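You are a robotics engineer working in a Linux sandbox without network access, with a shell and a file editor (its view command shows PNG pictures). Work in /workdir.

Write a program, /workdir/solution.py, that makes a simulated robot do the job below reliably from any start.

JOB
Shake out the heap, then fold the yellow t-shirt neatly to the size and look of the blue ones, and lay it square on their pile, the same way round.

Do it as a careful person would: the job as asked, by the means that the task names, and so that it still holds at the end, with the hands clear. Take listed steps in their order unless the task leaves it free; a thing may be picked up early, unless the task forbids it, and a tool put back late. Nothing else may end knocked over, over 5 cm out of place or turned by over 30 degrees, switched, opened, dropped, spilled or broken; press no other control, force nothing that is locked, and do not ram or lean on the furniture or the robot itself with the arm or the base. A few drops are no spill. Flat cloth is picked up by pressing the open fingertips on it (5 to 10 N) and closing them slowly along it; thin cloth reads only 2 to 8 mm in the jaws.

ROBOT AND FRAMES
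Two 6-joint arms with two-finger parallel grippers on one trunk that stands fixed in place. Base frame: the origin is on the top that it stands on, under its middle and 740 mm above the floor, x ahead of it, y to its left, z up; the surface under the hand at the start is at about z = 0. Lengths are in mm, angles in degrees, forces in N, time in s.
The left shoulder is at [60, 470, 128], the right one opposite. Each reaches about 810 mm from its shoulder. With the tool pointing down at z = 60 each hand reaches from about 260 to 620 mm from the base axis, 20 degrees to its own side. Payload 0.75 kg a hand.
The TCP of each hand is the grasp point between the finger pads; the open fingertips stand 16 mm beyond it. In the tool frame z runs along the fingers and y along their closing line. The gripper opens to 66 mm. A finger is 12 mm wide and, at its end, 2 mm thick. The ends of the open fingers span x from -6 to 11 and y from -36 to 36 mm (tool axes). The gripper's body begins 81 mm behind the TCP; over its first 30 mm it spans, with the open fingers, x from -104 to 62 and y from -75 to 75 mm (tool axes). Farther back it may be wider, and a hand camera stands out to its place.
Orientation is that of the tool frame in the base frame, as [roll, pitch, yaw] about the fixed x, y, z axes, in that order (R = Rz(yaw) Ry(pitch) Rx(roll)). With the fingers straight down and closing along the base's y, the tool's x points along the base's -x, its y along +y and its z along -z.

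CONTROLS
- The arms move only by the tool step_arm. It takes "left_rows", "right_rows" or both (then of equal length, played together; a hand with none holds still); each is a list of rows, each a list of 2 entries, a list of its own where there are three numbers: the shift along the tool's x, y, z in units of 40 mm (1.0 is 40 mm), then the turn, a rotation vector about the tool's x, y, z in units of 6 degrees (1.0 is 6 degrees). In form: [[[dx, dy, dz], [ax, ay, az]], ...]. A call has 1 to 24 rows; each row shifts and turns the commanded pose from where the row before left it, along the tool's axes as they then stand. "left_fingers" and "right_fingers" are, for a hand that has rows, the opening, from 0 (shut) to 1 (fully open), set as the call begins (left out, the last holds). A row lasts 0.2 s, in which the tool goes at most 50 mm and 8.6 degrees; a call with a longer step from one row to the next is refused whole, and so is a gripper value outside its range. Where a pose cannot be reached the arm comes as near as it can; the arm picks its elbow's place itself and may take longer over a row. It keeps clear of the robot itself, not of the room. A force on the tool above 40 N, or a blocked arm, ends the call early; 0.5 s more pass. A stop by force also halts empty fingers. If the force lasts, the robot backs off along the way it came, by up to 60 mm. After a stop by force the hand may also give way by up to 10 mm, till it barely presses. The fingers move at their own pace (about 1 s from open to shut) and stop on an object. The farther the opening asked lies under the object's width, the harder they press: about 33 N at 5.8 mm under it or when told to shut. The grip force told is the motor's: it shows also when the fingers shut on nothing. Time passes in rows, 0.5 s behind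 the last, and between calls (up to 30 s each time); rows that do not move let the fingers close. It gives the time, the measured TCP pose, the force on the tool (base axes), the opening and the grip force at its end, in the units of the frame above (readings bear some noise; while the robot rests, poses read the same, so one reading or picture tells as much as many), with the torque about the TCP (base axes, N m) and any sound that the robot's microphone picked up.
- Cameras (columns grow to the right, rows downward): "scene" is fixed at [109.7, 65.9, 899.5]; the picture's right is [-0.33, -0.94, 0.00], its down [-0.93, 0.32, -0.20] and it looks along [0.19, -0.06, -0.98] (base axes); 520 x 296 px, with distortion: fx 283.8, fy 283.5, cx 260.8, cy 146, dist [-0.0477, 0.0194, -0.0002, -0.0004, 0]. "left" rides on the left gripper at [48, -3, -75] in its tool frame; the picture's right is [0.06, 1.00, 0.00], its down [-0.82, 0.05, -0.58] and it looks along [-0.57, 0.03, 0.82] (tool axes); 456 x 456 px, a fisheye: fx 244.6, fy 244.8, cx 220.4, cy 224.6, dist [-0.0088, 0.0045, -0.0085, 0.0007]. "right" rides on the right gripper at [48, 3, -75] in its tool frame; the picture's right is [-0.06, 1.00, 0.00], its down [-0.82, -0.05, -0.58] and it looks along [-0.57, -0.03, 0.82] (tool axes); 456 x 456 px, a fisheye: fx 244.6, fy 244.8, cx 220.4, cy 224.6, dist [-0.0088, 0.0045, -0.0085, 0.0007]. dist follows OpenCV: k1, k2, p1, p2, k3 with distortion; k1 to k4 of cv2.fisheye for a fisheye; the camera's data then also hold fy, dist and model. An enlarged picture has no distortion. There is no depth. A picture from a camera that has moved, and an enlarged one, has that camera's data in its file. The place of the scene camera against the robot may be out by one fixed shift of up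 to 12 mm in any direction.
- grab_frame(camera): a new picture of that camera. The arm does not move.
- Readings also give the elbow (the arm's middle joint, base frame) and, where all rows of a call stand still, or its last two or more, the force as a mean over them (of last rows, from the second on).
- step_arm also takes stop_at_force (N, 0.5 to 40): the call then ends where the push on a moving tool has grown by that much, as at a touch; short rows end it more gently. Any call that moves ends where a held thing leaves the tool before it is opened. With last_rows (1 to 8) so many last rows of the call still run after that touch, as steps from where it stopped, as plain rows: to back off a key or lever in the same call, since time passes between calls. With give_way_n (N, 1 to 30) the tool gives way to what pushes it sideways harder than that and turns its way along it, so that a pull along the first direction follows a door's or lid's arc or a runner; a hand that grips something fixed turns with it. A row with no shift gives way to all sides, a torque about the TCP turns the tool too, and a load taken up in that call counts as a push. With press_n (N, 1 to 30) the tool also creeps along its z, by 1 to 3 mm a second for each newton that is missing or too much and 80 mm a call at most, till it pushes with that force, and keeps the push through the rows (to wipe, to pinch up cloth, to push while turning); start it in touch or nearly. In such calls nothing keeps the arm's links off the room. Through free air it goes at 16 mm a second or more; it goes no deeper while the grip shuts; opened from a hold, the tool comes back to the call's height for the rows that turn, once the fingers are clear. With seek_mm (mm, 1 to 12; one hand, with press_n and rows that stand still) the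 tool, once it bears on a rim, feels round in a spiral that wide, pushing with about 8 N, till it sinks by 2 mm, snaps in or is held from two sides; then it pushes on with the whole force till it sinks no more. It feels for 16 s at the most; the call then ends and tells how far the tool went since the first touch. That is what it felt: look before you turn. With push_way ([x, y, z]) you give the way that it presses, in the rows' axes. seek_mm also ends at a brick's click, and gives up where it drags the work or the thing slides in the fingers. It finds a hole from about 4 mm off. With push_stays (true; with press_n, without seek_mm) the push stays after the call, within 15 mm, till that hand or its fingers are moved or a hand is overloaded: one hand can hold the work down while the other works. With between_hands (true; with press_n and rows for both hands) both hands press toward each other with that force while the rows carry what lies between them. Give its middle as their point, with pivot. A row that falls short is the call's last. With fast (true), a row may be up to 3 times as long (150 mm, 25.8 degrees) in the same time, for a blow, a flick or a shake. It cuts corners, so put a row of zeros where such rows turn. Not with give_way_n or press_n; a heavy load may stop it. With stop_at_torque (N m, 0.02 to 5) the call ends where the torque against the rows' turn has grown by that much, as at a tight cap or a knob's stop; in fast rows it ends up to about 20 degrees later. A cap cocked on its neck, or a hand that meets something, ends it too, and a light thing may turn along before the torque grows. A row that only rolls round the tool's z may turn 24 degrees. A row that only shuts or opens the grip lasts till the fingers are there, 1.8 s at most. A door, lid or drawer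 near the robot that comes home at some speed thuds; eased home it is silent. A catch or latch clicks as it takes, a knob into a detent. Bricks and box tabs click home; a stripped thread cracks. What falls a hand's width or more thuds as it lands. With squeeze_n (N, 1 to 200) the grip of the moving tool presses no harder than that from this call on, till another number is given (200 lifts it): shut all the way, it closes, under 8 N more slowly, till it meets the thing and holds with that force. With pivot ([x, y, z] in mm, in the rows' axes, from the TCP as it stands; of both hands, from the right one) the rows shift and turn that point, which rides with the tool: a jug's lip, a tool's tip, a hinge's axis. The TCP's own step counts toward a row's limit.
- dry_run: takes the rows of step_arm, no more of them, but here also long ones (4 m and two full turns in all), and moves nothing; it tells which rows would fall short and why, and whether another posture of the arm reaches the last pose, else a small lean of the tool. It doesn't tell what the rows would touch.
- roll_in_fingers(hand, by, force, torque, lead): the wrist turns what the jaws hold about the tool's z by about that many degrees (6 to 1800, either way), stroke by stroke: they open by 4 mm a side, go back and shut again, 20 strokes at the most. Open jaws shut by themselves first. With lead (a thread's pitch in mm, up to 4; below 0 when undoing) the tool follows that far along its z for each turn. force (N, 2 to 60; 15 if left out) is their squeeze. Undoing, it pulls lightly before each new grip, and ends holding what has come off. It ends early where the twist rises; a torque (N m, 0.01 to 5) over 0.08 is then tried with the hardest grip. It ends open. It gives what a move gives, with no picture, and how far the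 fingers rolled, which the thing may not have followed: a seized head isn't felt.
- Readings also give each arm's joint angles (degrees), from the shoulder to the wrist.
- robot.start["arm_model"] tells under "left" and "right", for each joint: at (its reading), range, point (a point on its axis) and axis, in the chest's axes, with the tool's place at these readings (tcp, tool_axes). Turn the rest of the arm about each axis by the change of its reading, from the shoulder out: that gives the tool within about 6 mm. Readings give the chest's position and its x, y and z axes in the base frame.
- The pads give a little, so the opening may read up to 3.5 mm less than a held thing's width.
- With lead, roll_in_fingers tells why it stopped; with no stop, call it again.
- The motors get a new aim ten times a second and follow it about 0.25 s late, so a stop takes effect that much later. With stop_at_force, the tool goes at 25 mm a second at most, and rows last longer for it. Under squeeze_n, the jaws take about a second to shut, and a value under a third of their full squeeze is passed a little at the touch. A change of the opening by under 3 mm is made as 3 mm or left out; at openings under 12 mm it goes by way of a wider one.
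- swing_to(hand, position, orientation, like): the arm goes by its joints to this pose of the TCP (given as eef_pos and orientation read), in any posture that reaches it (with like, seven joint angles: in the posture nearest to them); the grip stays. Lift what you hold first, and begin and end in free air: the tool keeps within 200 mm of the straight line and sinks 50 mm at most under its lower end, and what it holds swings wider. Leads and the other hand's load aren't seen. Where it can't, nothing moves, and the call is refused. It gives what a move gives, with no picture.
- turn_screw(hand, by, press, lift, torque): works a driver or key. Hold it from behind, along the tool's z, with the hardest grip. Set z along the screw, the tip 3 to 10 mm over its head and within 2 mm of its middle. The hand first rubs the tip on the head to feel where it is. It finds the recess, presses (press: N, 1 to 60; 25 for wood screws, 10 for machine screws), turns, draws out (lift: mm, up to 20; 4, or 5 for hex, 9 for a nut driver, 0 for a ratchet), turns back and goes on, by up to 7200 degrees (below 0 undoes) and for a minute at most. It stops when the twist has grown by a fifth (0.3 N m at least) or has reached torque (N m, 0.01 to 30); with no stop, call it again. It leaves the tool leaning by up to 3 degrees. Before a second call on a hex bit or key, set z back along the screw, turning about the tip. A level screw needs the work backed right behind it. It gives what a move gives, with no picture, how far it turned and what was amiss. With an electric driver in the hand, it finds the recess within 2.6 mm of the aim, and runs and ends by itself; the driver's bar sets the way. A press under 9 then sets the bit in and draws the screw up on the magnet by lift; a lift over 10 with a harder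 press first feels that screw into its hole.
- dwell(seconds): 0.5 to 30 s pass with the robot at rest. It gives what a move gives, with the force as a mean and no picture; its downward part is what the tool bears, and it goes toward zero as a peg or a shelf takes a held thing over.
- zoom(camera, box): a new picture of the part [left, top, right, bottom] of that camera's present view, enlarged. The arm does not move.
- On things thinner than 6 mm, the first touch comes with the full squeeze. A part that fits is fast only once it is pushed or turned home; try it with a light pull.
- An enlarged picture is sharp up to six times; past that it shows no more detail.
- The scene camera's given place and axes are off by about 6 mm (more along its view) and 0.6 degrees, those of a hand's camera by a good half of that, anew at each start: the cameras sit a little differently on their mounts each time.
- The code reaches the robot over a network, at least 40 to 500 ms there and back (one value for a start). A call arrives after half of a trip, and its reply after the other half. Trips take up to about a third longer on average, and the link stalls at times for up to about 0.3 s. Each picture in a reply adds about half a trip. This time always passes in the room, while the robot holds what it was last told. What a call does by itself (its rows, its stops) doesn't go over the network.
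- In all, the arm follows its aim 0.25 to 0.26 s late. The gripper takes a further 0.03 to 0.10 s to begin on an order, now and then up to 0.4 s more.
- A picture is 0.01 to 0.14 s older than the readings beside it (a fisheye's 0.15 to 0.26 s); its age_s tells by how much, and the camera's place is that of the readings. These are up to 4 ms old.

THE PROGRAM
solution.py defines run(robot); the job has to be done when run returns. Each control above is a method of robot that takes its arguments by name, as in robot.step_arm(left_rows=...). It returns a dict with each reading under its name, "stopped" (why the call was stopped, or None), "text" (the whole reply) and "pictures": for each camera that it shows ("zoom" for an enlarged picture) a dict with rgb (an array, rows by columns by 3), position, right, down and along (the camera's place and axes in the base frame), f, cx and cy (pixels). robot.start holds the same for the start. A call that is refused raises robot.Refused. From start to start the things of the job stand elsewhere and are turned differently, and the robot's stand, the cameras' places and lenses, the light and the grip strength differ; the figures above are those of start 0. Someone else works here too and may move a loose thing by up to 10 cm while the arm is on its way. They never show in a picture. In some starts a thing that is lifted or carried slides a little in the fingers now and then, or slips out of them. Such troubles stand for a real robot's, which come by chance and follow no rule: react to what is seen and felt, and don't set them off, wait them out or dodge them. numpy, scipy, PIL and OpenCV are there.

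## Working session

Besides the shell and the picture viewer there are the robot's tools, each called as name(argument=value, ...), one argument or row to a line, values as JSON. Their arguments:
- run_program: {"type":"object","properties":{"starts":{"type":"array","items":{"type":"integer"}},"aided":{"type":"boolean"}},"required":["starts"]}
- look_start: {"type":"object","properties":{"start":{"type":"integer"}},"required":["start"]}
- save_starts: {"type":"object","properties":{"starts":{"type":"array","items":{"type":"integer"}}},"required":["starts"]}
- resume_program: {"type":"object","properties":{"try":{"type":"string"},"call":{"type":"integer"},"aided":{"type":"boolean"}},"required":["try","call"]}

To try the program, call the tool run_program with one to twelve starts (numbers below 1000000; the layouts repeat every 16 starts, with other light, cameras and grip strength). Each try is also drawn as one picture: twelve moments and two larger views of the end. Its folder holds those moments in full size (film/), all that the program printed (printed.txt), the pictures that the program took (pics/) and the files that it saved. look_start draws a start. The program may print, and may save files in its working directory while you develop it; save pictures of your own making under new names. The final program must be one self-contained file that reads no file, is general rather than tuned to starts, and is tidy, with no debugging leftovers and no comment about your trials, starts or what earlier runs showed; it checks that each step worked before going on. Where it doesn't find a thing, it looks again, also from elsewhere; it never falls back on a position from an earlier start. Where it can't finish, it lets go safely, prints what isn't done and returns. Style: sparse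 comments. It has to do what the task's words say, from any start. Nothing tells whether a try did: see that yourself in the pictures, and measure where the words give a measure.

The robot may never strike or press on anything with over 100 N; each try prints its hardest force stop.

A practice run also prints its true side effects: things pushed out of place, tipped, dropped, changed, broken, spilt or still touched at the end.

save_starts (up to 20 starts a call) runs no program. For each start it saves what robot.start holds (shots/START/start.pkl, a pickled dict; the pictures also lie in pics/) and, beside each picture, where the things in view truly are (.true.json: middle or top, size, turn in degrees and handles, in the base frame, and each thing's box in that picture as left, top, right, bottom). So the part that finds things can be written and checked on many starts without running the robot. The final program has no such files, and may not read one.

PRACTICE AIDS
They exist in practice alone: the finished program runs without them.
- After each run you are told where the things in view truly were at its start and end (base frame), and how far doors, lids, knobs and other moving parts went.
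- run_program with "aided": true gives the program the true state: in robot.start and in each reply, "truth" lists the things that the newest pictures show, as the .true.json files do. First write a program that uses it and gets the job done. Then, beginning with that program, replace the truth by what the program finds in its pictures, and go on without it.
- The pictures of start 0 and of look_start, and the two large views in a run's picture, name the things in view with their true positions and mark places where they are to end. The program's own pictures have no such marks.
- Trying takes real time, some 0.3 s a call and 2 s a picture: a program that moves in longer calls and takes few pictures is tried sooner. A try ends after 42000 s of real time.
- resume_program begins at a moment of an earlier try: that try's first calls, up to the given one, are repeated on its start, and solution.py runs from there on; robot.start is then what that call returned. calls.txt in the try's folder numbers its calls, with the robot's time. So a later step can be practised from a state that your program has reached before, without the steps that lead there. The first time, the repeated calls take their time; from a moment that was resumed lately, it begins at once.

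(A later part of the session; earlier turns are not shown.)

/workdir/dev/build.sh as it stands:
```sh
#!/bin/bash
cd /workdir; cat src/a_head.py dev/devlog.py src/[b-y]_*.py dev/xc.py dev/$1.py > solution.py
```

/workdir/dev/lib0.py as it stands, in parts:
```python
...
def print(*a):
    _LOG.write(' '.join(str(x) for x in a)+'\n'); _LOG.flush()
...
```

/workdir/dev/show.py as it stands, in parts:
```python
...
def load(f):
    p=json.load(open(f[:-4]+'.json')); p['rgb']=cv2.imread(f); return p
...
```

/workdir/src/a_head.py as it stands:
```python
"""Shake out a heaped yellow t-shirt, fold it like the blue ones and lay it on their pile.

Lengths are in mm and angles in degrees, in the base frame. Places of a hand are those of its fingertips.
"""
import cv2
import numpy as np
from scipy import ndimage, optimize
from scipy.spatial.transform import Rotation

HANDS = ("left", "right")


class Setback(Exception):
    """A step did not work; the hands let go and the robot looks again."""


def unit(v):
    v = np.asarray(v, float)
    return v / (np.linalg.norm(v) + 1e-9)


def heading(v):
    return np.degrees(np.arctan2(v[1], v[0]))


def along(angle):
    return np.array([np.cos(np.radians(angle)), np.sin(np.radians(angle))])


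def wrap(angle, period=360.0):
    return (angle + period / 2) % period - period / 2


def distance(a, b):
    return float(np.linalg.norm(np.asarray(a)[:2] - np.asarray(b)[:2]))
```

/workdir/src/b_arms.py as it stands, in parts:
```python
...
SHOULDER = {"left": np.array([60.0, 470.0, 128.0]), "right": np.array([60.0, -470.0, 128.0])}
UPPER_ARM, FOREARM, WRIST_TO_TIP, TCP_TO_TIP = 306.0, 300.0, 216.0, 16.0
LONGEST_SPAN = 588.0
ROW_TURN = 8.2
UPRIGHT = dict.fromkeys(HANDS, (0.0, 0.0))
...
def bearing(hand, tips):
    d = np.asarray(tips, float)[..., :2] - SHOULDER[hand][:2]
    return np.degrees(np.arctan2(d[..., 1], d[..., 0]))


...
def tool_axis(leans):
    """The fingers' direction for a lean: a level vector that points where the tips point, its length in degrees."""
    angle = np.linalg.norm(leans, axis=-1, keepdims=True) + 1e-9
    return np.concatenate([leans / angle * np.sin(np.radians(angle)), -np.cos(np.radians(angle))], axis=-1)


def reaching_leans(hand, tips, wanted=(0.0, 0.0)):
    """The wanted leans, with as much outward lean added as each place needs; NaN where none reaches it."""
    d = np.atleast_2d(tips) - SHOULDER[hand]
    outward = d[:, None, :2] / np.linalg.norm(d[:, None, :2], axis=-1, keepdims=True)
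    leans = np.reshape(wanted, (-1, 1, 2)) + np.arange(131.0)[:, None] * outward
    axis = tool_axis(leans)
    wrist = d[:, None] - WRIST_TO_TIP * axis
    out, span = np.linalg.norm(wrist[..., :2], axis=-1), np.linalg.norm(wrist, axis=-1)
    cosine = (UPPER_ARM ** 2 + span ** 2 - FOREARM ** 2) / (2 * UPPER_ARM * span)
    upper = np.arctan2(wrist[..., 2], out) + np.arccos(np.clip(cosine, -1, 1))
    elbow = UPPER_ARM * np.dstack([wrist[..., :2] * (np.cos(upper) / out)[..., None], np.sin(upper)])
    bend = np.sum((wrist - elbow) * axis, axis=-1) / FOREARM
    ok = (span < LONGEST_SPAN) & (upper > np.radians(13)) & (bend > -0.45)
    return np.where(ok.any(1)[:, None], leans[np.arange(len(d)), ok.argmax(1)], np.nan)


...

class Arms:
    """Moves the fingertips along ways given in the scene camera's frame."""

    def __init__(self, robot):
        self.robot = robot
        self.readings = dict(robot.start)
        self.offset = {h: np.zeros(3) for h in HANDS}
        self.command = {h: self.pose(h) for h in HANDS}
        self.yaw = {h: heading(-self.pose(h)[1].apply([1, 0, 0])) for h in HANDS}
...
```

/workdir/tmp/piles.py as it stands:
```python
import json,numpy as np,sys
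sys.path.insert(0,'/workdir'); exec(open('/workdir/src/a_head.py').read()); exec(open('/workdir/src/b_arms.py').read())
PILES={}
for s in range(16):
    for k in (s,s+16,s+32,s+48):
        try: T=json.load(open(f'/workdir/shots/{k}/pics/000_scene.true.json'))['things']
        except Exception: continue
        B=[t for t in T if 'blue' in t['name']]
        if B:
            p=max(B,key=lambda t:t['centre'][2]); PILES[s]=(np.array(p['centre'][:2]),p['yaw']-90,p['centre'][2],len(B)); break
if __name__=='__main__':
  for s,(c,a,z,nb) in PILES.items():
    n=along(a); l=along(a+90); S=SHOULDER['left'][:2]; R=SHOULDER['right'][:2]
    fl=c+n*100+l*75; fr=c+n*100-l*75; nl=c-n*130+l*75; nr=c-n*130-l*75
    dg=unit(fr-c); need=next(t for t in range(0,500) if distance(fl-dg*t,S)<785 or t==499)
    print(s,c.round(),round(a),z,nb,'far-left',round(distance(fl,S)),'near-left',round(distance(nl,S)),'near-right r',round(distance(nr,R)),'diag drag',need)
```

```bash
cd /workdir; ls runs/023_start12 runs/023_start12/film; cat runs/023_start12/log.txt | cut -c1-220 | tail -80; python3 tmp/piles.py
```

```text
runs/023_start12:
calls.txt
film
film.png
log.txt
pics
printed.txt
rec.pkl
solution.py
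v01_one.png
v02_sight.png
v03_sight.png
v04_side.png
v05_sight.png
v06_sight.png
v07_half.png
v08_pile.png
v09_pile.png
v10_sight.png
v11_sight.png
v12_grip_open.png
v13_grip_open.png
v14_grip_up.png
v15_grip_up.png
v16_grip_hang.png
v17_grip_hang.png
v18_laid.png
v19_end.png
v20_pile.png

runs/023_start12/film:
00_223s.png
01_226s.png
02_242s.png
03_256s.png
04_270s.png
05_282s.png
06_297s.png
07_298s.png
08_314s.png
09_323s.png
10_342s.png
11_357s.png
<v01> one [ 2.313e+02  4.920e+01  2.688e+02 -2.000e-01  9.370e+01] 0.968
    truth {'own_corners': [[387, -171, 2], [188, -162, 14], [282, 175, 12], [482, 168, 3]], 'neck': [244, 260, 2], 'lies_open': 0.78, 'top_z': 20, 'corners': [[482, 168, 3], [147, 251, 4], [127, -159, 5], [387, -171, 2]]
near [np.float64(98.00000000000004), np.float64(100.99999999999993)] [88. 85.]
  [3 t=230.7 +3] 11r  L[483 162  56] F[0 0 2] w29.6 g0.1 R[ 396 -145   59] F[0 0 3] w30.0 g0.0 
<v02> sight left [466. 169.] [-2.  2.] 0.993 [0.  3.  3.9]
<v03> sight right [ 381. -154.] [2. 2.] 0.98 [ 9.  -5.   2.6]
  [6 t=233.1 +3] 2r  L[468 172  22] F[ 7 -5 -1] w29.6 g0.1 R[ 386 -158   28] F[3 3 0] w30.0 g0.2 
  [7 t=234.8 +15] 4r P L[470 170  19] F[ 4 -3  7] w29.6 g0.1 R[ 386 -158   20] F[1 1 2] w30.0 g0.0 
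  [8 t=236.2 +16] 3r P L[471 170  19] F[ 5 -2  9] w29.6 g0.0 R[ 388 -156   19] F[-2  0 10] w30.1 g0.4 
  [9 t=237.9 +19] 4r  L[466 163  19] F[0 3 6] w1.9 g33.5 R[ 382 -158   18] F[ 6  4 10] w2.1 g33.0 
  [10 t=241.6 +31] 13r  L[210 169  36] F[ 0 -1  2] w1.8 g33.0 R[ 278 -162   29] F[2 1 2] w2.0 g33.4 
  [11 t=243.0 +13] 2r  L[209 169  35] F[1 0 2] w22.8 g0.1 R[ 278 -163   29] F[1 0 2] w23.0 g0.0 
  [12 t=244.5 +22] 3r  L[186 200  67] F[ 1 -3 -1] w22.8 g0.1 R[ 243 -167   59] F[ 0  0 -4] w23.0 g0.1 
  [13 t=248.3 +2] 14r  L[268 502 185] F[-3 -1 -3] w22.8 g0.1 R[ 275 -508  217] F[-3  2 -3] w23.0 g0.0 
<v04> side area 779
    truth {'own_corners': [[264, -170, 11], [197, -164, 14], [287, 169, 10], [196, 168, 19]], 'neck': [252, 256, 2], 'lies_open': 0.51, 'top_z': 27, 'corners': [[339, 239, 4], [155, 248, 5], [136, -162, 5], [322, -169, 1
strip [array([-95.,  89.]), array([-90.,  87.]), array([-91.,  90.])] 7.793500947658401 444.71248441352986
  [15 t=253.2 +3] 17r  L[ 308 -127   48] F[0 2 2] w39.8 g0.0 R[ 154 -148   48] F[0 0 4] w40.0 g0.1 
<v05> sight left [ 309. -157.] [-2. -4.] 0.984 [2.  1.  3.6]
<v06> sight right [ 145. -151.] [-6.  0.] 0.994 [ 7.  -7.   2.7]
  [18 t=255.8 +14] 2r  L[ 316 -144   24] F[-1  1  4] w39.9 g0.1 R[ 153 -163   21] F[-1  1  4] w40.0 g0.0 
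  [19 t=257.5 +29] 4r P L[ 317 -146   24] F[-5 10  7] w39.9 g0.1 R[ 154 -162   17] F[-2 -5 12] w40.1 g0.3 
  [20 t=259.2 +33] 4r  L[ 304 -149   24] F[ 3 -3  7] w3.0 g33.3 R[ 171 -158   18] F[-4 -4 12] w3.6 g33.0 
  [21 t=264.3 +105] 21r  L[305 226  33] F[ 0 -1  3] w2.5 g33.1 R[191 198  24] F[-1 -6  4] w3.6 g32.7 
  [22 t=270.4 +124] 2r  L[305 226  32] F[ 1 -1  2] w26.5 g0.1 R[189 199  22] F[ 0 -4  2] w26.6 g0.2 
  [23 t=271.8 +34] 3r  L[330 228  71] F[ 0  0 -3] w26.5 g0.1 R[165 195  47] F[ 0  2 -4] w26.6 g0.0 
  [24 t=273.9 +15] 6r  L[336 390 158] F[ 0  0 -3] w26.5 g0.0 R[206  12 146] F[1 8 0] w26.6 g0.0 
  [25 t=279.5 +4] 24r  L[281 495 181] F[ 4 -1  1] w26.5 g0.0 R[ 276 -465  216] F[-3  0 -3] w26.6 g0.1 
  [26 t=280.8 +1] 2r  L[277 503 182] F[5 1 2] w26.5 g0.1 R[ 283 -504  223] F[-4  0 -3] w26.6 g0.1 
<v07> half area 416
    truth {'own_corners': [[286, 234, 15], [171, 233, 8], [279, 165, 9], [188, 159, 19]], 'neck': [241, 250, 2], 'lies_open': 0.28, 'top_z': 49, 'corners': [[332, 53, 15], [328, 241, 3], [143, 237, 4], [145, 41, 10]]}
<v08> pile [ 314. -380.] -18 0.964 0.96 [(array([ 323., -369.,   31.]), -18.0), (array([ 313., -370.,   10.]), -21.0)]
slide 8 245 [ 25. -74.] [ 300. -137.]
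  [29 t=286.6 +3] 18r  R[ 311 -516  108] F[1 0 2] w65.6 g0.0 
  [30 t=288.2 +1] 4r  R[ 323 -487   28] F[ 2 -2  2] w65.6 g0.0 
  [31 t=291.8 +6] 12r  R[ 349 -229   27] F[-4 -4  3] w65.6 g0.1 
  [32 t=293.5 +2] 4r  R[ 354 -272  129] F[ 0  0 -2] w65.6 g0.0 
  [33 t=297.4 +2] 15r  R[ 281 -504  219] F[ 0  1 -3] w65.6 g0.0 
<v09> pile [ 308. -132.] 2 0.964 1.0 [(array([ 315., -126.,   31.]), 3.0), (array([ 304., -127.,   10.]), 0.0)]
pack [-96.22681882 101.50830255] 10.047257830572988 236.45431341806716
  [36 t=303.3 +17] 19r  L[149 241  60] F[ 1 -1  2] w49.5 g0.1 R[336 208  43] F[-4 -6  2] w49.6 g0.1 
<v10> sight left [146. 215.] [2. 4.] 0.993 [4.  5.  3.6]
<v11> sight right [318. 211.] [ 12. -12.] 0.638 [13.  -7.   2.7]
  [39 t=306.0 +35] 3r  L[145 217  27] F[1 0 2] w49.6 g0.0 R[327 196  22] F[-7 -9  5] w49.7 g0.8 
  [40 t=307.7 +40] 4r P L[146 216  22] F[-1  5 17] w49.7 g0.7 R[329 199  21] F[ -7 -11   7] w49.8 g0.9 
  [41 t=309.4 +67] 4r  L[167 211  22] F[-5  3 20] w6.8 g32.9 R[311 203  22] F[4 9 9] w4.0 g33.5 
  [44 t=313.8 +76] 12r  L[162  40 251] F[ 2  7 -3] w6.0 g33.2 R[309  24 236] F[-1  1 -4] w3.5 g33.2 
need [ 10.61135934 -42.95999047] 43.36936213356527 8.789775659343723
  [47 t=318.7 +112] 14r  L[438 -50 245] F[-8  8 -4] w5.9 g32.0 R[ 461 -204  246] F[8 4 2] w3.3 g33.0 
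    truth {'own_corners': [[468, -190, 203], [438, -75, 242], [475, -122, 124], [469, -166, 97]], 'neck': [512, -74, 183], 'lies_open': 0.15, 'top_z': 255, 'corners': [[563, -79, 85], [427, -24, 204], [407, -158, 110], [
  [50 t=322.9 +95] 11r  L[242 -65  78] F[0 0 3] w5.9 g33.2 R[ 258 -209   81] F[1 3 3] w3.3 g33.6 
    truth {'own_corners': [[282, -186, 53], [226, -72, 59], [330, -145, 75], [415, -168, 70]], 'neck': [301, -66, 95], 'lies_open': 0.25, 'top_z': 111, 'corners': [[438, -155, 69], [435, -69, 64], [225, -67, 70], [253, -
  [52 t=329.6 +138] 2r  L[240 -64  76] F[-1  2  2] w32.9 g0.0 R[ 259 -211   80] F[1 0 2] w33.3 g0.1 
  [53 t=331.0 +35] 3r  L[234 -31 129] F[ 0 -1 -3] w32.9 g0.0 R[ 255 -243  139] F[-1  1 -3] w33.3 g0.0 
  [54 t=333.3 +14] 6r  L[305 203 200] F[ 4 -5  2] w32.9 g0.0 R[ 341 -387  204] F[-4 -1 -3] w33.3 g0.0 
  [55 t=337.9 +4] 18r  L[270 501 184] F[1 0 1] w32.9 g0.2 R[ 286 -506  227] F[ 4 -1  2] w33.3 g0.2 
<v18> laid [ -96. -107.] [140.  99.] [(array([ 315., -126.,   31.]), 3.0), (array([ 304., -127.,   10.]), 0.0)]
    truth {'own_corners': [[265, -172, 61], [223, -67, 54], [337, -144, 74], [418, -168, 67]], 'neck': [303, -53, 93], 'lies_open': 0.27, 'top_z': 106, 'corners': [[410, -190, 93], [444, -75, 51], [226, -35, 58], [256, -
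slide 9 248 [-5. 74.] [ 314. -378.]
  [57 t=342.0 +3] 13r  R[306 -16 109] F[ -4 -11  -2] w66.0 g0.0 
  [58 t=343.7 +8] 4r  R[312 -38  27] F[1 2 3] w66.0 g0.0 
  [59 t=347.1 +66] 12r  R[ 348 -305   24] F[ 5  6 -2] w66.0 g0.0 
  [60 t=348.9 +20] 4r  R[ 364 -263  132] F[ 1  0 -4] w66.0 g0.1 
  [61 t=351.1 +2] 7r  R[ 284 -509  224] F[ 1  0 -2] w66.0 g0.1 
<v19> end [-122. -145.] [97. 67.] [(array([ 288., -392.,   31.]), -17.0), (array([ 280., -389.,   10.]), -19.0)]
    truth {'own_corners': [[226, -418, 61], [221, -306, 55], [303, -416, 74], [374, -466, 64]], 'neck': [304, -315, 90], 'lies_open': 0.27, 'top_z': 102, 'corners': [[428, -387, 50], [234, -277, 58], [199, -467, 63], [36
  [63 t=354.0 +2] 7r  R[ 404 -412  286] F[-5 -2 -5] w66.0 g0.0 
<v20> pile [ 351.99201011 -392.08994897] [ 0.94982363 -0.31278597]
    truth {'own_corners': [[226, -418, 61], [221, -306, 55], [303, -416, 74], [374, -466, 64]], 'neck': [304, -315, 90], 'lies_open': 0.27, 'top_z': 102, 'corners': [[428, -387, 50], [234, -277, 58], [199, -467, 63], [36
  [65 t=356.6 +3] 6r  R[ 287 -504  228] F[4 0 3] w66.0 g0.0 
0 [ 310. -349.] 3 31.0 2 far-left 816 near-left 760 near-right r 130 diag drag 37
1 [ 339. -425.] -9 31.0 2 far-left 923 near-left 817 near-right r 139 diag drag 148
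2 [ 305. -359.] 25 31.0 2 far-left 780 near-left 822 near-right r 159 diag drag 0
3 [ 325. -299.] 21 31.0 2 far-left 741 near-left 755 near-right r 179 diag drag 0
4 [ 308. -346.] 27 31.0 2 far-left 766 near-left 814 near-right r 166 diag drag 0
5 [ 330. -344.] -5 31.0 2 far-left 837 near-left 743 near-right r 148 diag drag 57
6 [ 305. -332.] -24 31.0 2 far-left 857 near-left 698 near-right r 155 diag drag 72
7 [ 304. -425.] 10 31.0 2 far-left 869 near-left 850 near-right r 139 diag drag 116
8 [ 268. -294.] 33 31.0 2 far-left 694 near-left 774 near-right r 146 diag drag 0
9 [ 307. -360.] -4 31.0 2 far-left 840 near-left 756 near-right r 121 diag drag 61
10 [ 283. -318.] 28 31.0 2 far-left 729 near-left 786 near-right r 146 diag drag 0
11 [ 316. -422.] -11 31.0 2 far-left 915 near-left 806 near-right r 114 diag drag 139
12 [ 323. -369.] -18 31.0 2 far-left 885 near-left 745 near-right r 136 diag drag 102
13 [ 273. -326.] 3 31.0 2 far-left 780 near-left 732 near-right r 107 diag drag 0
14 [ 325. -353.] -2 31.0 2 far-left 837 near-left 756 near-right r 140 diag drag 58
15 [ 254. -301.] -4 31.0 2 far-left 764 near-left 691 near-right r 119 diag drag 0
```

View /workdir/start0/pics/000_scene.png

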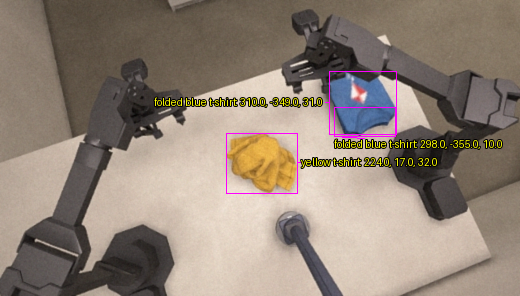

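```bash
cd /workdir; python3 dev/vs.py 23 all 'one|side|half|laid|end|pile|grip' 300
```

```text
(906, 1950, 3)
```

View /workdir/tmp/m.png

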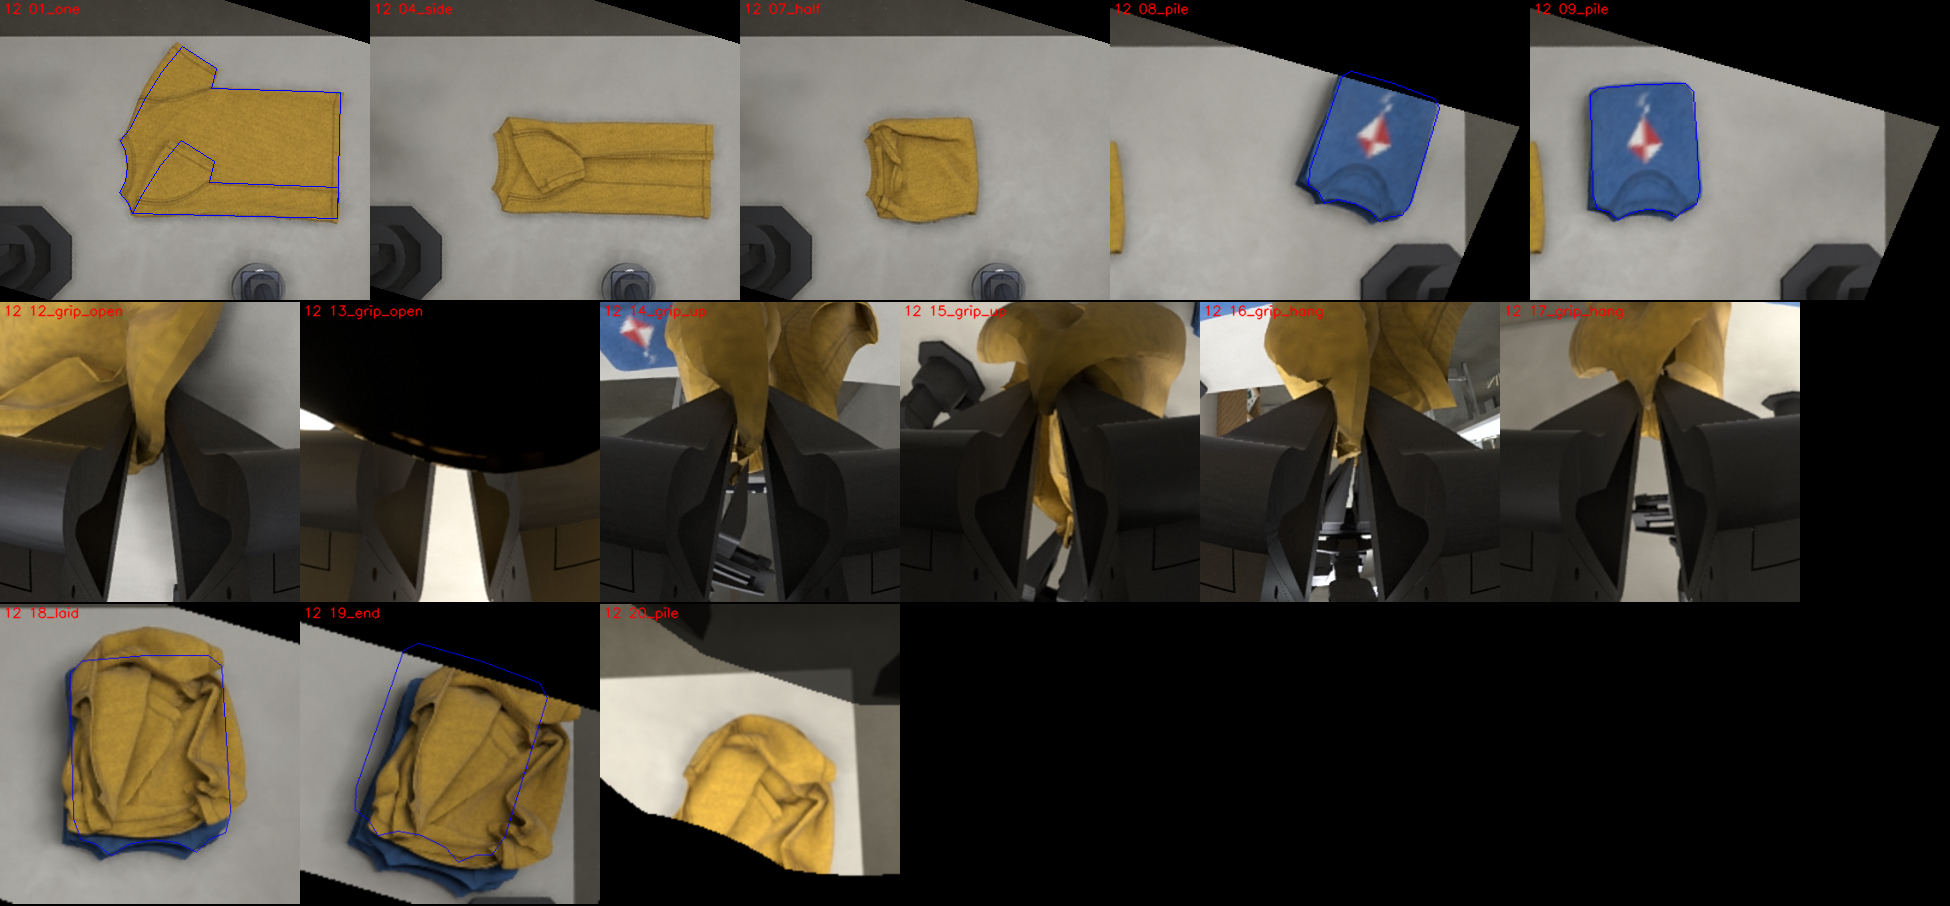

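```bash
cd /workdir; sed -n 1,75p dev/lib0.py; python3 - <<'E'
import pickle
s=pickle.load(open('/workdir/shots/0/start.pkl','rb'))
for j in s['arm_model']['left']['joints'] if 'joints' in s['arm_model']['left'] else s['arm_model']['left'].items(): print(j)
E
```

```text
import time, pickle
import numpy as np, cv2
from scipy.spatial.transform import Rotation as Rot, Slerp

HANDS=('left','right')
SH={'left':np.array([60.,470,128]),'right':np.array([60.,-470,128])}
L1,L2,L3=305.9,300.,200.
def unit(v):
    v=np.asarray(v,float); return v/(np.linalg.norm(v)+1e-12)
def joints(hand,p,R):
    d=np.asarray(p,float)-L3*R[:,2]-SH[hand]
    az=np.arctan2(d[1],d[0]); rho=np.hypot(d[0],d[1]); D=np.hypot(rho,d[2])
    c=(L1*L1+D*D-L2*L2)/(2*L1*D)
    a=np.arccos(np.clip(c,-1,1)); e1=np.arctan2(d[2],rho)+a
    el=np.arctan2(d[2]-L1*np.sin(e1),rho-L1*np.cos(e1))
    q2=90-np.degrees(e1)-11.3; q4=90-q2-np.degrees(el)
    f=np.array([np.cos(el)*np.cos(az),np.cos(el)*np.sin(az),np.sin(el)])
    n=np.array([-np.sin(az),np.cos(az),0]); u=np.cross(f,n)
    z=R[:,2]; q6=np.arccos(np.clip(z@f,-1,1)); q5=np.arctan2(z@n,-z@u)
    if abs(q5)>np.pi/2+0.3: q5-=np.sign(q5)*np.pi; q6=-q6
    n2=n*np.cos(q5)+u*np.sin(q5)
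    q7=np.arctan2(np.cross(n2,R[:,1])@z,n2@R[:,1])
    return dict(D=D,az=np.degrees(az),q2=q2,q4=q4,q5=np.degrees(q5),q6=np.degrees(q6),q7=np.degrees(q7))
def pose_R(hand,p,tilt=0.,roll=0.):
    """tool leaning outward by tilt in the arm's plane, rolled about its own axis"""
    d=np.asarray(p,float)-SH[hand]; az=np.degrees(np.arctan2(d[1],d[0]))
    return Rot.from_euler('ZYZ',[az,180-tilt,roll],degrees=True).as_matrix()
def down_R(yaw=0.):
    return Rot.from_euler('ZY',[yaw,180],degrees=True).as_matrix()

class Rig:
    def __init__(s,robot):
        s.robot=robot; s.r=dict(robot.start); s.cmd={}
        for h in HANDS: s.sync(h)
        s.n=0
    def pos(s,h): return np.array(s.r[h+'_eef_pos'],float)
    def rot(s,h): return Rot.from_euler('xyz',s.r[h+'_orientation'],degrees=True).as_matrix()
    def sync(s,h): s.cmd[h]=(s.pos(h),s.rot(h))
    def call(s,name,**k):
        t=time.time(); r=getattr(s.robot,name)(**k); s.n+=1
        s.r.update({a:b for a,b in r.items() if b is not None}); s.r['stopped']=r.get('stopped')
        s.real=time.time()-t
        return r
    def rows(s,h,poses):
        p0,R0=s.cmd[h]; out=[]
        for p,R in poses:
            out.append([(R0.T@(p-p0)/40).tolist(),(np.degrees(Rot.from_matrix(R0.T@R).as_rotvec())/6).tolist()])
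            p0,R0=p,R
        s.cmd[h]=(p0,R0)
        return out
    def play(s,paths,fingers={},**k):
        n=len(next(iter(paths.values())))
        for i in range(0,n,24):
            a=dict(k)
            for h,ps in paths.items():
                a[h+'_rows']=s.rows(h,ps[i:i+24])
                if h in fingers: a[h+'_fingers']=fingers[h]
            r=s.call('step_arm',**a)
            if r.get('stopped') or 'press_n' in k:
                for h in paths: s.sync(h)
                if r.get('stopped'): print('  stopped:',r['stopped']); break
        return r
    def go(s,fingers={},step=40.,turn=7.5,hold=0,opts={},**ways):
        """ways: hand -> list of (p,R)"""
        ways={h:(w if isinstance(w,list) else [w]) for h,w in ways.items()}
        m=max(len(w) for w in ways.values()); paths={h:[] for h in ways}; cur={h:s.cmd[h] for h in ways}
        for i in range(m):
            tg={h:w[min(i,len(w)-1)] for h,w in ways.items()}
            tg={h:(np.asarray(t[0],float),cur[h][1] if t[1] is None else t[1]) for h,t in tg.items()}
            n=1
            for h in ways:
                n=max(n,np.linalg.norm(tg[h][0]-cur[h][0])/step,np.degrees(Rot.from_matrix(cur[h][1].T@tg[h][1]).magnitude())/turn)
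            n=int(np.ceil(n))
            for h in ways:
                rv=Rot.from_matrix(cur[h][1].T@tg[h][1]).as_rotvec()
('at', [40.36, 6.63, 0.0, 80.43, 0.06, 94.22, 40.05])
('range', [[-175.0, 175.0], [-104.0, 70.0], [0.0, 0.0], [2.0, 178.0], [-175.0, 175.0], [-105.0, 126.0], [-175.0, 175.0]])
('point', [[60.0, 470.0, -48.0], [60.0, 470.0, 0.0], [60.0, 470.0, 0.0], [131.5, 409.2, 291.1], [283.7, 279.9, 301.4], [359.8, 215.2, 306.5], [357.9, 216.6, 201.8]])
('axis', [[0.0, 0.0, -1.0], [0.6476, 0.762, 0.0], [0.0, 0.0, 0.0], [0.6476, 0.762, 0.0], [-0.761, 0.6468, -0.0513], [0.6477, 0.7619, -0.0011], [0.0177, -0.0137, 0.9998]])
('slides', [False, False, False, False, False, False, False])
('tcp', [356.3, 217.9, 106.8])
('tool_axes', [[-0.9998, 0.0046, 0.017], [0.0048, 0.9999, 0.0136], [-0.0169, 0.0137, -0.9998]])
```

```bash
cd /workdir; python3 - <<'E'
s=open('src/b_arms.py').read()
a=s.index('def reaching_leans'); b=s.index('class Arms')
new='''def posture(hand, tips, axis):
    """Shoulder-to-wrist length, the upper arm's rise and the forearm's direction for these fingertips."""
    wrist = tips - SHOULDER[hand] - WRIST_TO_TIP * axis
    out, span = np.linalg.norm(wrist[..., :2], axis=-1), np.linalg.norm(wrist, axis=-1)
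    cosine = (UPPER_ARM ** 2 + span ** 2 - FOREARM ** 2) / (2 * UPPER_ARM * span)
    rise = np.arctan2(wrist[..., 2], out) + np.arccos(np.clip(cosine, -1, 1))
    elbow = UPPER_ARM * np.concatenate([wrist[..., :2] * (np.cos(rise) / out)[..., None], np.sin(rise)[..., None]], -1)
    return span, np.degrees(rise), (wrist - elbow) / FOREARM


def reaching_leans(hand, tips, wanted=(0.0, 0.0)):
    """The wanted leans, with as much outward lean added as each place needs; NaN where none reaches it."""
    tips = np.atleast_2d(tips)
    leans = np.reshape(wanted, (-1, 1, 2)) + np.arange(131.0)[:, None] * along(bearing(hand, tips)).T[:, None]
    axis = tool_axis(leans)
    span, rise, forearm = posture(hand, tips[:, None], axis)
    ok = (span < LONGEST_SPAN) & (rise > 13) & (np.sum(forearm * axis, axis=-1) > -0.45)
    return np.where(ok.any(1)[:, None], leans[np.arange(len(tips)), ok.argmax(1)], np.nan)


def tool_poses(hand, tips, leans, yaws, twists):
    """TCP places and tool rotations for rows of fingertip places, leans, yaws and small extra turns."""
    out, toward, axis = bearing(hand, tips), np.degrees(np.arctan2(leans[:, 1], leans[:, 0])), tool_axis(leans)

    def turned(yaw):
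        return Rotation.from_euler("ZYZ", np.c_[toward, 180 - np.linalg.norm(leans, axis=1), toward - yaw], degrees=True)

    hinge, closing = np.cross(posture(hand, tips, axis)[2], axis), turned(out).apply([0, 1, 0])
    roll = np.degrees(np.arctan2(np.sum(np.cross(hinge, closing) * axis, axis=1), np.sum(hinge * closing, axis=1)))
    middle = out + np.sin(np.radians(2 * roll)) * 28.6 * 0 + np.where(np.abs(roll) < 70, roll, 0)
    turns = Rotation.from_rotvec(twists) * turned(np.clip(yaws, middle - ROLL_RANGE, middle + ROLL_RANGE))
    return tips - turns.apply([0, 0, TCP_TO_TIP]), turns


'''
new=new.replace("    middle = out + np.sin(np.radians(2 * roll)) * 28.6 * 0 + np.where(np.abs(roll) < 70, roll, 0)\n","    middle = out + np.clip(wrap(roll, 180), -60, 60)\n")
s=s[:a]+new+s[b:]
s=s.replace("ROW_TURN = 8.2","ROW_TURN, ROLL_RANGE = 8.2, 167.0")
open('src/b_arms.py','w').write(s)
E
dev/build.sh x9; SCENE=/workdir/runs/021_start12:1 python3 dev/mock.py 12 22:12:1 22:12:4 22:12:4 22:12:8; cut -c1-200 tmp/mock_start12/log.txt | tail -50
```

```text
mock done 36 calls 84 s; cpu 1.1
  [10 t=11.6 +0] 2r  L[206 169  34] F[0 0 0] w23.099999999999998 g0.1 R[ 278 -156   33] F[0 0 0] w23.099999999999998 g0.0 
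  [11 t=12.9 +0] 3r  L[185 197  74] F[0 0 0] w23.099999999999998 g0.1 R[ 243 -155   73] F[0 0 0] w23.099999999999998 g0.0 
  [12 t=16.4 +0] 14r  L[270 503 188] F[0 0 0] w23.099999999999998 g0.1 R[ 279 -505  227] F[0 0 0] w23.099999999999998 g0.0 
<v04> side area 787
    truth {'own_corners': [[268, -170, 10], [198, -164, 14], [284, 168, 10], [194, 166, 20]], 'neck': [252, 257, 2], 'lies_open': 0.52, 'top_z': 25, 'corners': [[338, 244, 4], [155, 249, 5], [137, -16
strip [array([-95.,  89.]), array([-92.,  88.]), array([-93.,  90.])] 5.836317366197534 444.62774918454306
  [14 t=20.5 +0] 17r  L[ 141 -163   54] F[0 0 0] w48.0 g0.1 R[ 324 -143   54] F[0 0 0] w48.0 g0.0 
<v05> sight left [ 144. -151.] [0. 0.] 1.0 [0. 3. 2.]
<v06> sight right [ 311. -158.] [0. 0.] 1.0 [ 9.  -5.   1.3]
  [17 t=21.6 +0] 2r  L[ 142 -144   27] F[0 0 0] w48.0 g0.1 R[ 323 -163   27] F[0 0 0] w48.0 g0.0 
  [18 t=23.1 +0] 4r P L[ 142 -144   16] F[ 0  0 11] w48.0 g0.1 R[ 323 -163   16] F[ 0  0 11] w48.0 g0.0 
  [19 t=24.6 +0] 4r  L[ 166 -144   10] F[0 0 0] w3.5 g0.1 R[ 299 -162   10] F[0 0 0] w3.5 g0.0 
  [22 t=26.3 +0] 5r  L[ 163 -227   92] F[0 0 0] w3.5 g0.1 R[ 297 -250   95] F[0 0 0] w3.5 g0.0 
  [23 t=31.2 +0] 21r  L[168 112  33] F[0 0 0] w3.5 g0.1 R[308  96  33] F[0 0 0] w3.5 g0.0 
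  [24 t=32.3 +0] 2r  L[168 112  33] F[0 0 0] w33.0 g0.1 R[308  96  33] F[0 0 0] w33.0 g0.0 
  [25 t=33.8 +0] 4r  L[136 112  93] F[0 0 0] w33.0 g0.1 R[339  93  92] F[0 0 0] w33.0 g0.0 
  [26 t=35.7 +0] 6r  L[227 307 167] F[0 0 0] w33.0 g0.1 R[ 362 -105  167] F[0 0 0] w33.0 g0.0 
  [27 t=39.0 +0] 13r  L[270 503 188] F[0 0 0] w33.0 g0.1 R[ 279 -505  227] F[0 0 0] w33.0 g0.0 
<v09> half area 787
    truth {'own_corners': [[268, -170, 10], [198, -164, 14], [284, 168, 10], [194, 166, 20]], 'neck': [252, 257, 2], 'lies_open': 0.52, 'top_z': 25, 'corners': [[338, 244, 4], [155, 249, 5], [137, -16
<v10> pile [ 314. -380.] -18 0.964 0.96 [(array([ 323., -369.,   31.]), -18.0), (array([ 313., -370.,   10.]), -21.0)]
slide 14 157 [ 48. -74.] [ 277. -230.]
  [30 t=43.3 +0] 18r  R[ 329 -523  110] F[0 0 0] w66.0 g0.0 
  [31 t=44.8 +0] 4r  R[ 338 -494   30] F[0 0 0] w66.0 g0.0 
  [32 t=47.3 +0] 9r  R[ 357 -298   30] F[0 0 0] w66.0 g0.0 
  [33 t=48.8 +0] 4r  R[ 373 -345  145] F[0 0 0] w66.0 g0.0 
  [34 t=52.1 +0] 13r  R[ 279 -505  227] F[0 0 0] w66.0 g0.0 
pack [-100.33047383   95.88247661] 0.0071342363082465 246.11312848189144
  [36 t=56.4 +0] 18r  L[147 219  61] F[0 0 0] w56.0 g0.1 R[334 194  54] F[0 0 0] w56.0 g0.0 
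<v11> sight left [150. 196.] [0. 0.] 1.0 [0. 3. 2.]
<v12> sight right [321. 192.] [0. 0.] 1.0 [ 9.  -5.   1.3]
  [39 t=57.5 +0] 2r  L[146 199  29] F[0 0 0] w56.0 g0.1 R[333 174  22] F[0 0 0] w56.0 g0.0 
  [40 t=59.0 +0] 4r P L[146 199  16] F[ 0  0 11] w56.0 g0.1 R[333 174  16] F[ 0  0 11] w56.0 g0.0 
  [41 t=60.5 +0] 4r  L[174 198   7] F[0 0 0] w3.5 g0.1 R[305 175   8] F[0 0 0] w3.5 g0.0 
  [44 t=63.6 +0] 12r  L[160  28 250] F[0 0 0] w3.5 g0.1 R[310  10 250] F[0 0 0] w3.5 g0.0 
need [ 16.42377116 -42.77559697] 45.75723463925178 2.4015481751524623
  [47 t=66.7 +0] 12r  L[ 391 -111  248] F[0 0 0] w3.5 g0.1 R[ 447 -262  248] F[0 0 0] w3.5 g0.0 
    truth {'own_corners': [[220, 96, 1], [228, 24, 1], [126, -32, 1], [301, 72, 1]], 'neck': [202, -67, 5], 'lies_open': 0.21, 'top_z': 111, 'corners': [[324, 88, 4], [275, 118, 4], [107, -31, 8], [18
  [50 t=69.6 +0] 11r  L[ 210 -175   78] F[0 0 0] w3.5 g0.1 R[ 262 -315   79] F[0 0 0] w3.5 g0.0 
    truth {'own_corners': [[387, -171, 2], [188, -162, 14], [282, 175, 12], [482, 168, 3]], 'neck': [244, 260, 2], 'lies_open': 0.78, 'top_z': 20, 'corners': [[482, 168, 3], [147, 251, 4], [127, -159,
  [52 t=70.7 +0] 2r  L[ 210 -175   78] F[0 0 0] w33.0 g0.1 R[ 262 -315   79] F[0 0 0] w33.0 g0.0 
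  [53 t=72.2 +0] 4r  L[ 198 -138  149] F[0 0 0] w33.0 g0.1 R[ 274 -353  149] F[0 0 0] w33.0 g0.0 
  [54 t=74.5 +0] 8r  L[300 203 208] F[0 0 0] w33.0 g0.1 R[ 339 -385  207] F[0 0 0] w33.0 g0.0 
  [55 t=79.2 +0] 20r  L[270 503 188] F[0 0 0] w33.0 g0.1 R[ 279 -505  227] F[0 0 0] w33.0 g0.0 
<v19> laid [ -13. -171.] [  19. -152.] [(array([ 323., -369.,   31.]), -18.0), (array([ 313., -370.,   10.]), -21.0)]
    truth {'own_corners': [[307, 215, 12], [184, 210, 10], [279, 173, 8], [188, 170, 15]], 'neck': [246, 261, 2], 'lies_open': 0.31, 'top_z': 43, 'corners': [[328, 37, 17], [332, 252, 5], [149, 252, 5
  [57 t=81.9 +0] 10r  R[ 381 -204  287] F[0 0 0] w66.0 g0.0 
<v20> pile [ 334.19309265 -211.52662635] [0.95105652 0.30901699]
    truth {'own_corners': [[220, 96, 1], [228, 24, 1], [126, -32, 1], [301, 72, 1]], 'neck': [202, -67, 5], 'lies_open': 0.21, 'top_z': 111, 'corners': [[324, 88, 4], [275, 118, 4], [107, -31, 8], [18
  [59 t=84.0 +0] 7r  R[ 279 -505  227] F[0 0 0] w66.0 g0.0 
```

resume_program(
  try="runs/018_start12",
  call=110,
  aided=true,
)

```text
start 12: the program crashed; ended at 303 s after 43 calls; force stops 1, the hardest at 43 N; side effects: done tee was pushed out of place; small tee is still touched; picture: runs/024_start12/film.png
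truly, at the start (base frame, mm): yellow t-shirt middle [224.0, 17.0, 32.0], its own corners (two of the hem, then the upper outer ends) [[220.0, 96.0, 1.0], [228.0, 24.0, 1.0], [126.0, -32.0, 1.0], [301.0, 72.0, 1.0]], the middle of its top edge [202.0, -67.0, 5.0], 21% lying open; folded blue t-shirt middle [323.0, -369.0, 31.0], turned 72.0 degrees; folded blue t-shirt middle [313.0, -370.0, 10.0], turned 69.0 degrees
truly, at the end (base frame, mm): yellow t-shirt middle [261.0, 41.0, 11.0], its own corners (two of the hem, then the upper outer ends) [[335.0, 117.0, 10.0], [157.0, 97.0, 3.0], [313.0, 72.0, 7.0], [223.0, 79.0, 11.0]], the middle of its top edge [291.0, 162.0, 2.0], 32% lying open; folded blue t-shirt middle [308.0, -202.0, 31.0], turned 104.0 degrees; folded blue t-shirt middle [298.0, -213.0, 10.0], turned 101.0 degrees
Traceback (most recent call last):
  File "solution.py", line 726, in run
    Q=slide_pile(H,P,np.array([275.,-228]),18.); A.park(); Q=find_pile(H) if 'mock' not in os.getcwd() else Q; carry(H,L,Q); judge(H,Q,'laid')
                                                                                                               ~~~~~^^^^^^^
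  File "solution.py", line 705, in carry
    a=heading(-v); H.clamp({h:(G[h],-u*K[h]) for h in HANDS},dict.fromkeys(HANDS,a),42,14,10); snap(H,HANDS,'open')
                   ~~~~~~~^^^^^^^^^^^^^^^^^^^^^^^^^^^^^^^^^^^^^^^^^^^^^^^^^^^^^^^^^^^^^^^^^^^
  File "solution.py", line 575, in clamp
    self.pinch(grips, opening / 66, height, shifts={h: inward * opening / 2 for h, (_, inward) in edges.items()},
    ~~~~~~~~~~^^^^^^^^^^^^^^^^^^^^^^^^^^^^^^^^^^^^^^^^^^^^^^^^^^^^^^^^^^^^^^^^^^^^^^^^^^^^^^^^^^^^^^^^^^^^^^^^^^^
  File "solution.py", line 566, in pinch
    self.close(shifts or {h: (0.0, 0.0) for h in grips})
    ~~~~~~~~~~^^^^^^^^^^^^^^^^^^^^^^^^^^^^^^^^^^^^^^^^^^
  File "solution.py", line 585, in close
    self.arms.play(poses, 0.0)
    ~~~~~~~~~~~~~~^^^^^^^^^^^^
  File "solution.py", line 171, in play
    raise Setback(trouble)
<run_path>.Setback: stopped in row 3 (left hand): the force on the tool passed its limit at 43 N (the readings are from after the stop); the commanded pose is now the measured one
```

```bash
cd /workdir; cut -c1-200 runs/024_start12/log.txt | sed -n 14,80p; python3 dev/vs.py 24 all 'side|half|laid|end|pile|grip|sight' 300
```

```text
  [13 t=248.2 +2] 14r  L[268 502 186] F[-4 -1 -3] w22.8 g0.1 R[ 275 -508  217] F[-3  2 -3] w23.1 g0.0 
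<v04> side area 783
    truth {'own_corners': [[266, -169, 12], [199, -164, 14], [287, 169, 11], [197, 164, 11]], 'neck': [253, 256, 2], 'lies_open': 0.52, 'top_z': 27, 'corners': [[340, 240, 3], [156, 248, 5], [137, -16
strip [array([-97.,  88.]), array([-94.,  87.]), array([-93.,  88.])] 7.793500947658401 444.62774918454306
  [15 t=253.3 +3] 18r  L[ 143 -159   46] F[ 0 13  0] w47.9 g0.0 R[ 324 -147   50] F[-1 -1  2] w48.1 g0.1 
<v05> sight left [ 146. -151.] [ 0. -6.] 0.963 [2.  1.  3.6]
<v06> sight right [ 312. -156.] [ 0. -2.] 0.977 [ 7.  -7.   2.7]
  [18 t=255.7 +4] 2r  L[ 142 -148   26] F[  0 -10   7] w47.6 g0.0 R[ 320 -160   22] F[0 1 3] w48.0 g0.0 
  [19 t=257.4 +11] 4r P L[ 142 -148   26] F[-1 -1  7] w47.6 g0.2 R[ 320 -159   21] F[-1 -2 12] w47.4 g0.1 
  [20 t=259.0 +16] 4r  L[ 164 -147   22] F[-3  9  8] w2.1 g32.7 R[ 307 -158   20] F[ 6  3 14] w4.0 g32.8 
  [23 t=262.1 +20] 5r  L[ 168 -220   79] F[-1  8  1] w2.1 g32.8 R[ 306 -241   86] F[ 4  5 -1] w3.9 g33.1 
  [24 t=267.2 +42] 21r  L[174 117  36] F[ 0 -1  1] w2.1 g32.8 R[309  87  31] F[2 0 3] w3.6 g33.0 
  [25 t=268.9 +16] 2r  L[174 117  35] F[0 0 1] w33.1 g0.0 R[309  87  28] F[2 2 2] w32.6 g0.0 
  [26 t=270.6 +13] 4r  L[143 122  86] F[ 1  0 -3] w33.1 g0.0 R[334  87  66] F[ 3  6 -2] w32.6 g0.1 
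  [27 t=272.8 +6] 6r  L[230 314 168] F[ 0 -1 -1] w33.1 g0.0 R[ 362 -104  153] F[7 7 1] w32.6 g0.0 
  [28 t=276.3 +2] 13r  L[269 506 188] F[-3 -1 -3] w33.1 g0.1 R[ 276 -508  218] F[ 1  0 -1] w32.6 g0.0 
<v09> half area 471
    truth {'own_corners': [[315, 116, 12], [158, 105, 2], [309, 71, 7], [220, 76, 11]], 'neck': [286, 164, 2], 'lies_open': 0.32, 'top_z': 44, 'corners': [[370, 143, 5], [189, 165, 5], [155, -52, 7], 
<v10> pile [ 314. -380.] -18 0.964 0.96 [(array([ 323., -369.,   31.]), -18.0), (array([ 313., -370.,   10.]), -21.0)]
slide 14 157 [ 48. -74.] [ 277. -230.]
  [31 t=282.0 +3] 18r  R[ 326 -523  105] F[0 0 3] w65.6 g0.0 
  [32 t=283.6 +1] 4r  R[ 338 -493   26] F[1 0 1] w65.6 g0.0 
  [33 t=286.3 +4] 9r  R[ 351 -303   24] F[-5 -1  1] w65.6 g0.1 
  [34 t=288.1 +2] 4r  R[ 366 -346  128] F[ 0  1 -3] w65.6 g0.1 
  [35 t=291.5 +2] 13r  R[ 278 -503  216] F[ 0  2 -3] w65.6 g0.1 
<v11> pile [ 303. -211.] 12 0.96 1.0 [(array([ 308., -202.,   31.]), 14.0), (array([ 298., -213.,   10.]), 11.0)]
pack [-122.34884653   87.28034047] 93.29988529949944 342.69300580536884
  [38 t=296.8 +5] 16r  L[161 134  62] F[ 1 -1  2] w56.1 g0.1 R[358 101  45] F[ -8 -11   0] w55.5 g0.1 
<v12> sight left [159. 102.] [0. 2.] 0.988 [2.  7.  3.6]
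<v13> sight right [347.  98.] [0. 2.] 0.947 [ 7.  -5.   2.7]
  [41 t=299.5 +14] 3r  L[158 108  29] F[0 0 2] w56.1 g0.1 R[354  89  23] F[ 3  3 10] w54.8 g0.1 
  [42 t=301.3 +14] 4r P L[158 108  25] F[-3  3 14] w56.2 g0.4 R[354  89  23] F[ 2  4 10] w54.8 g0.1 
  [43 t=302.8 +15] 4r  L[156 107  21] F[ 0 -3  0] w8.0 g0.3 R[355  88  24] F[ -8 -10   1] w4.2 g32.9 stopped in row 3 (left hand): the force on the tool passed its limit at 43 N (the readings are from
(906, 1870, 3)
```

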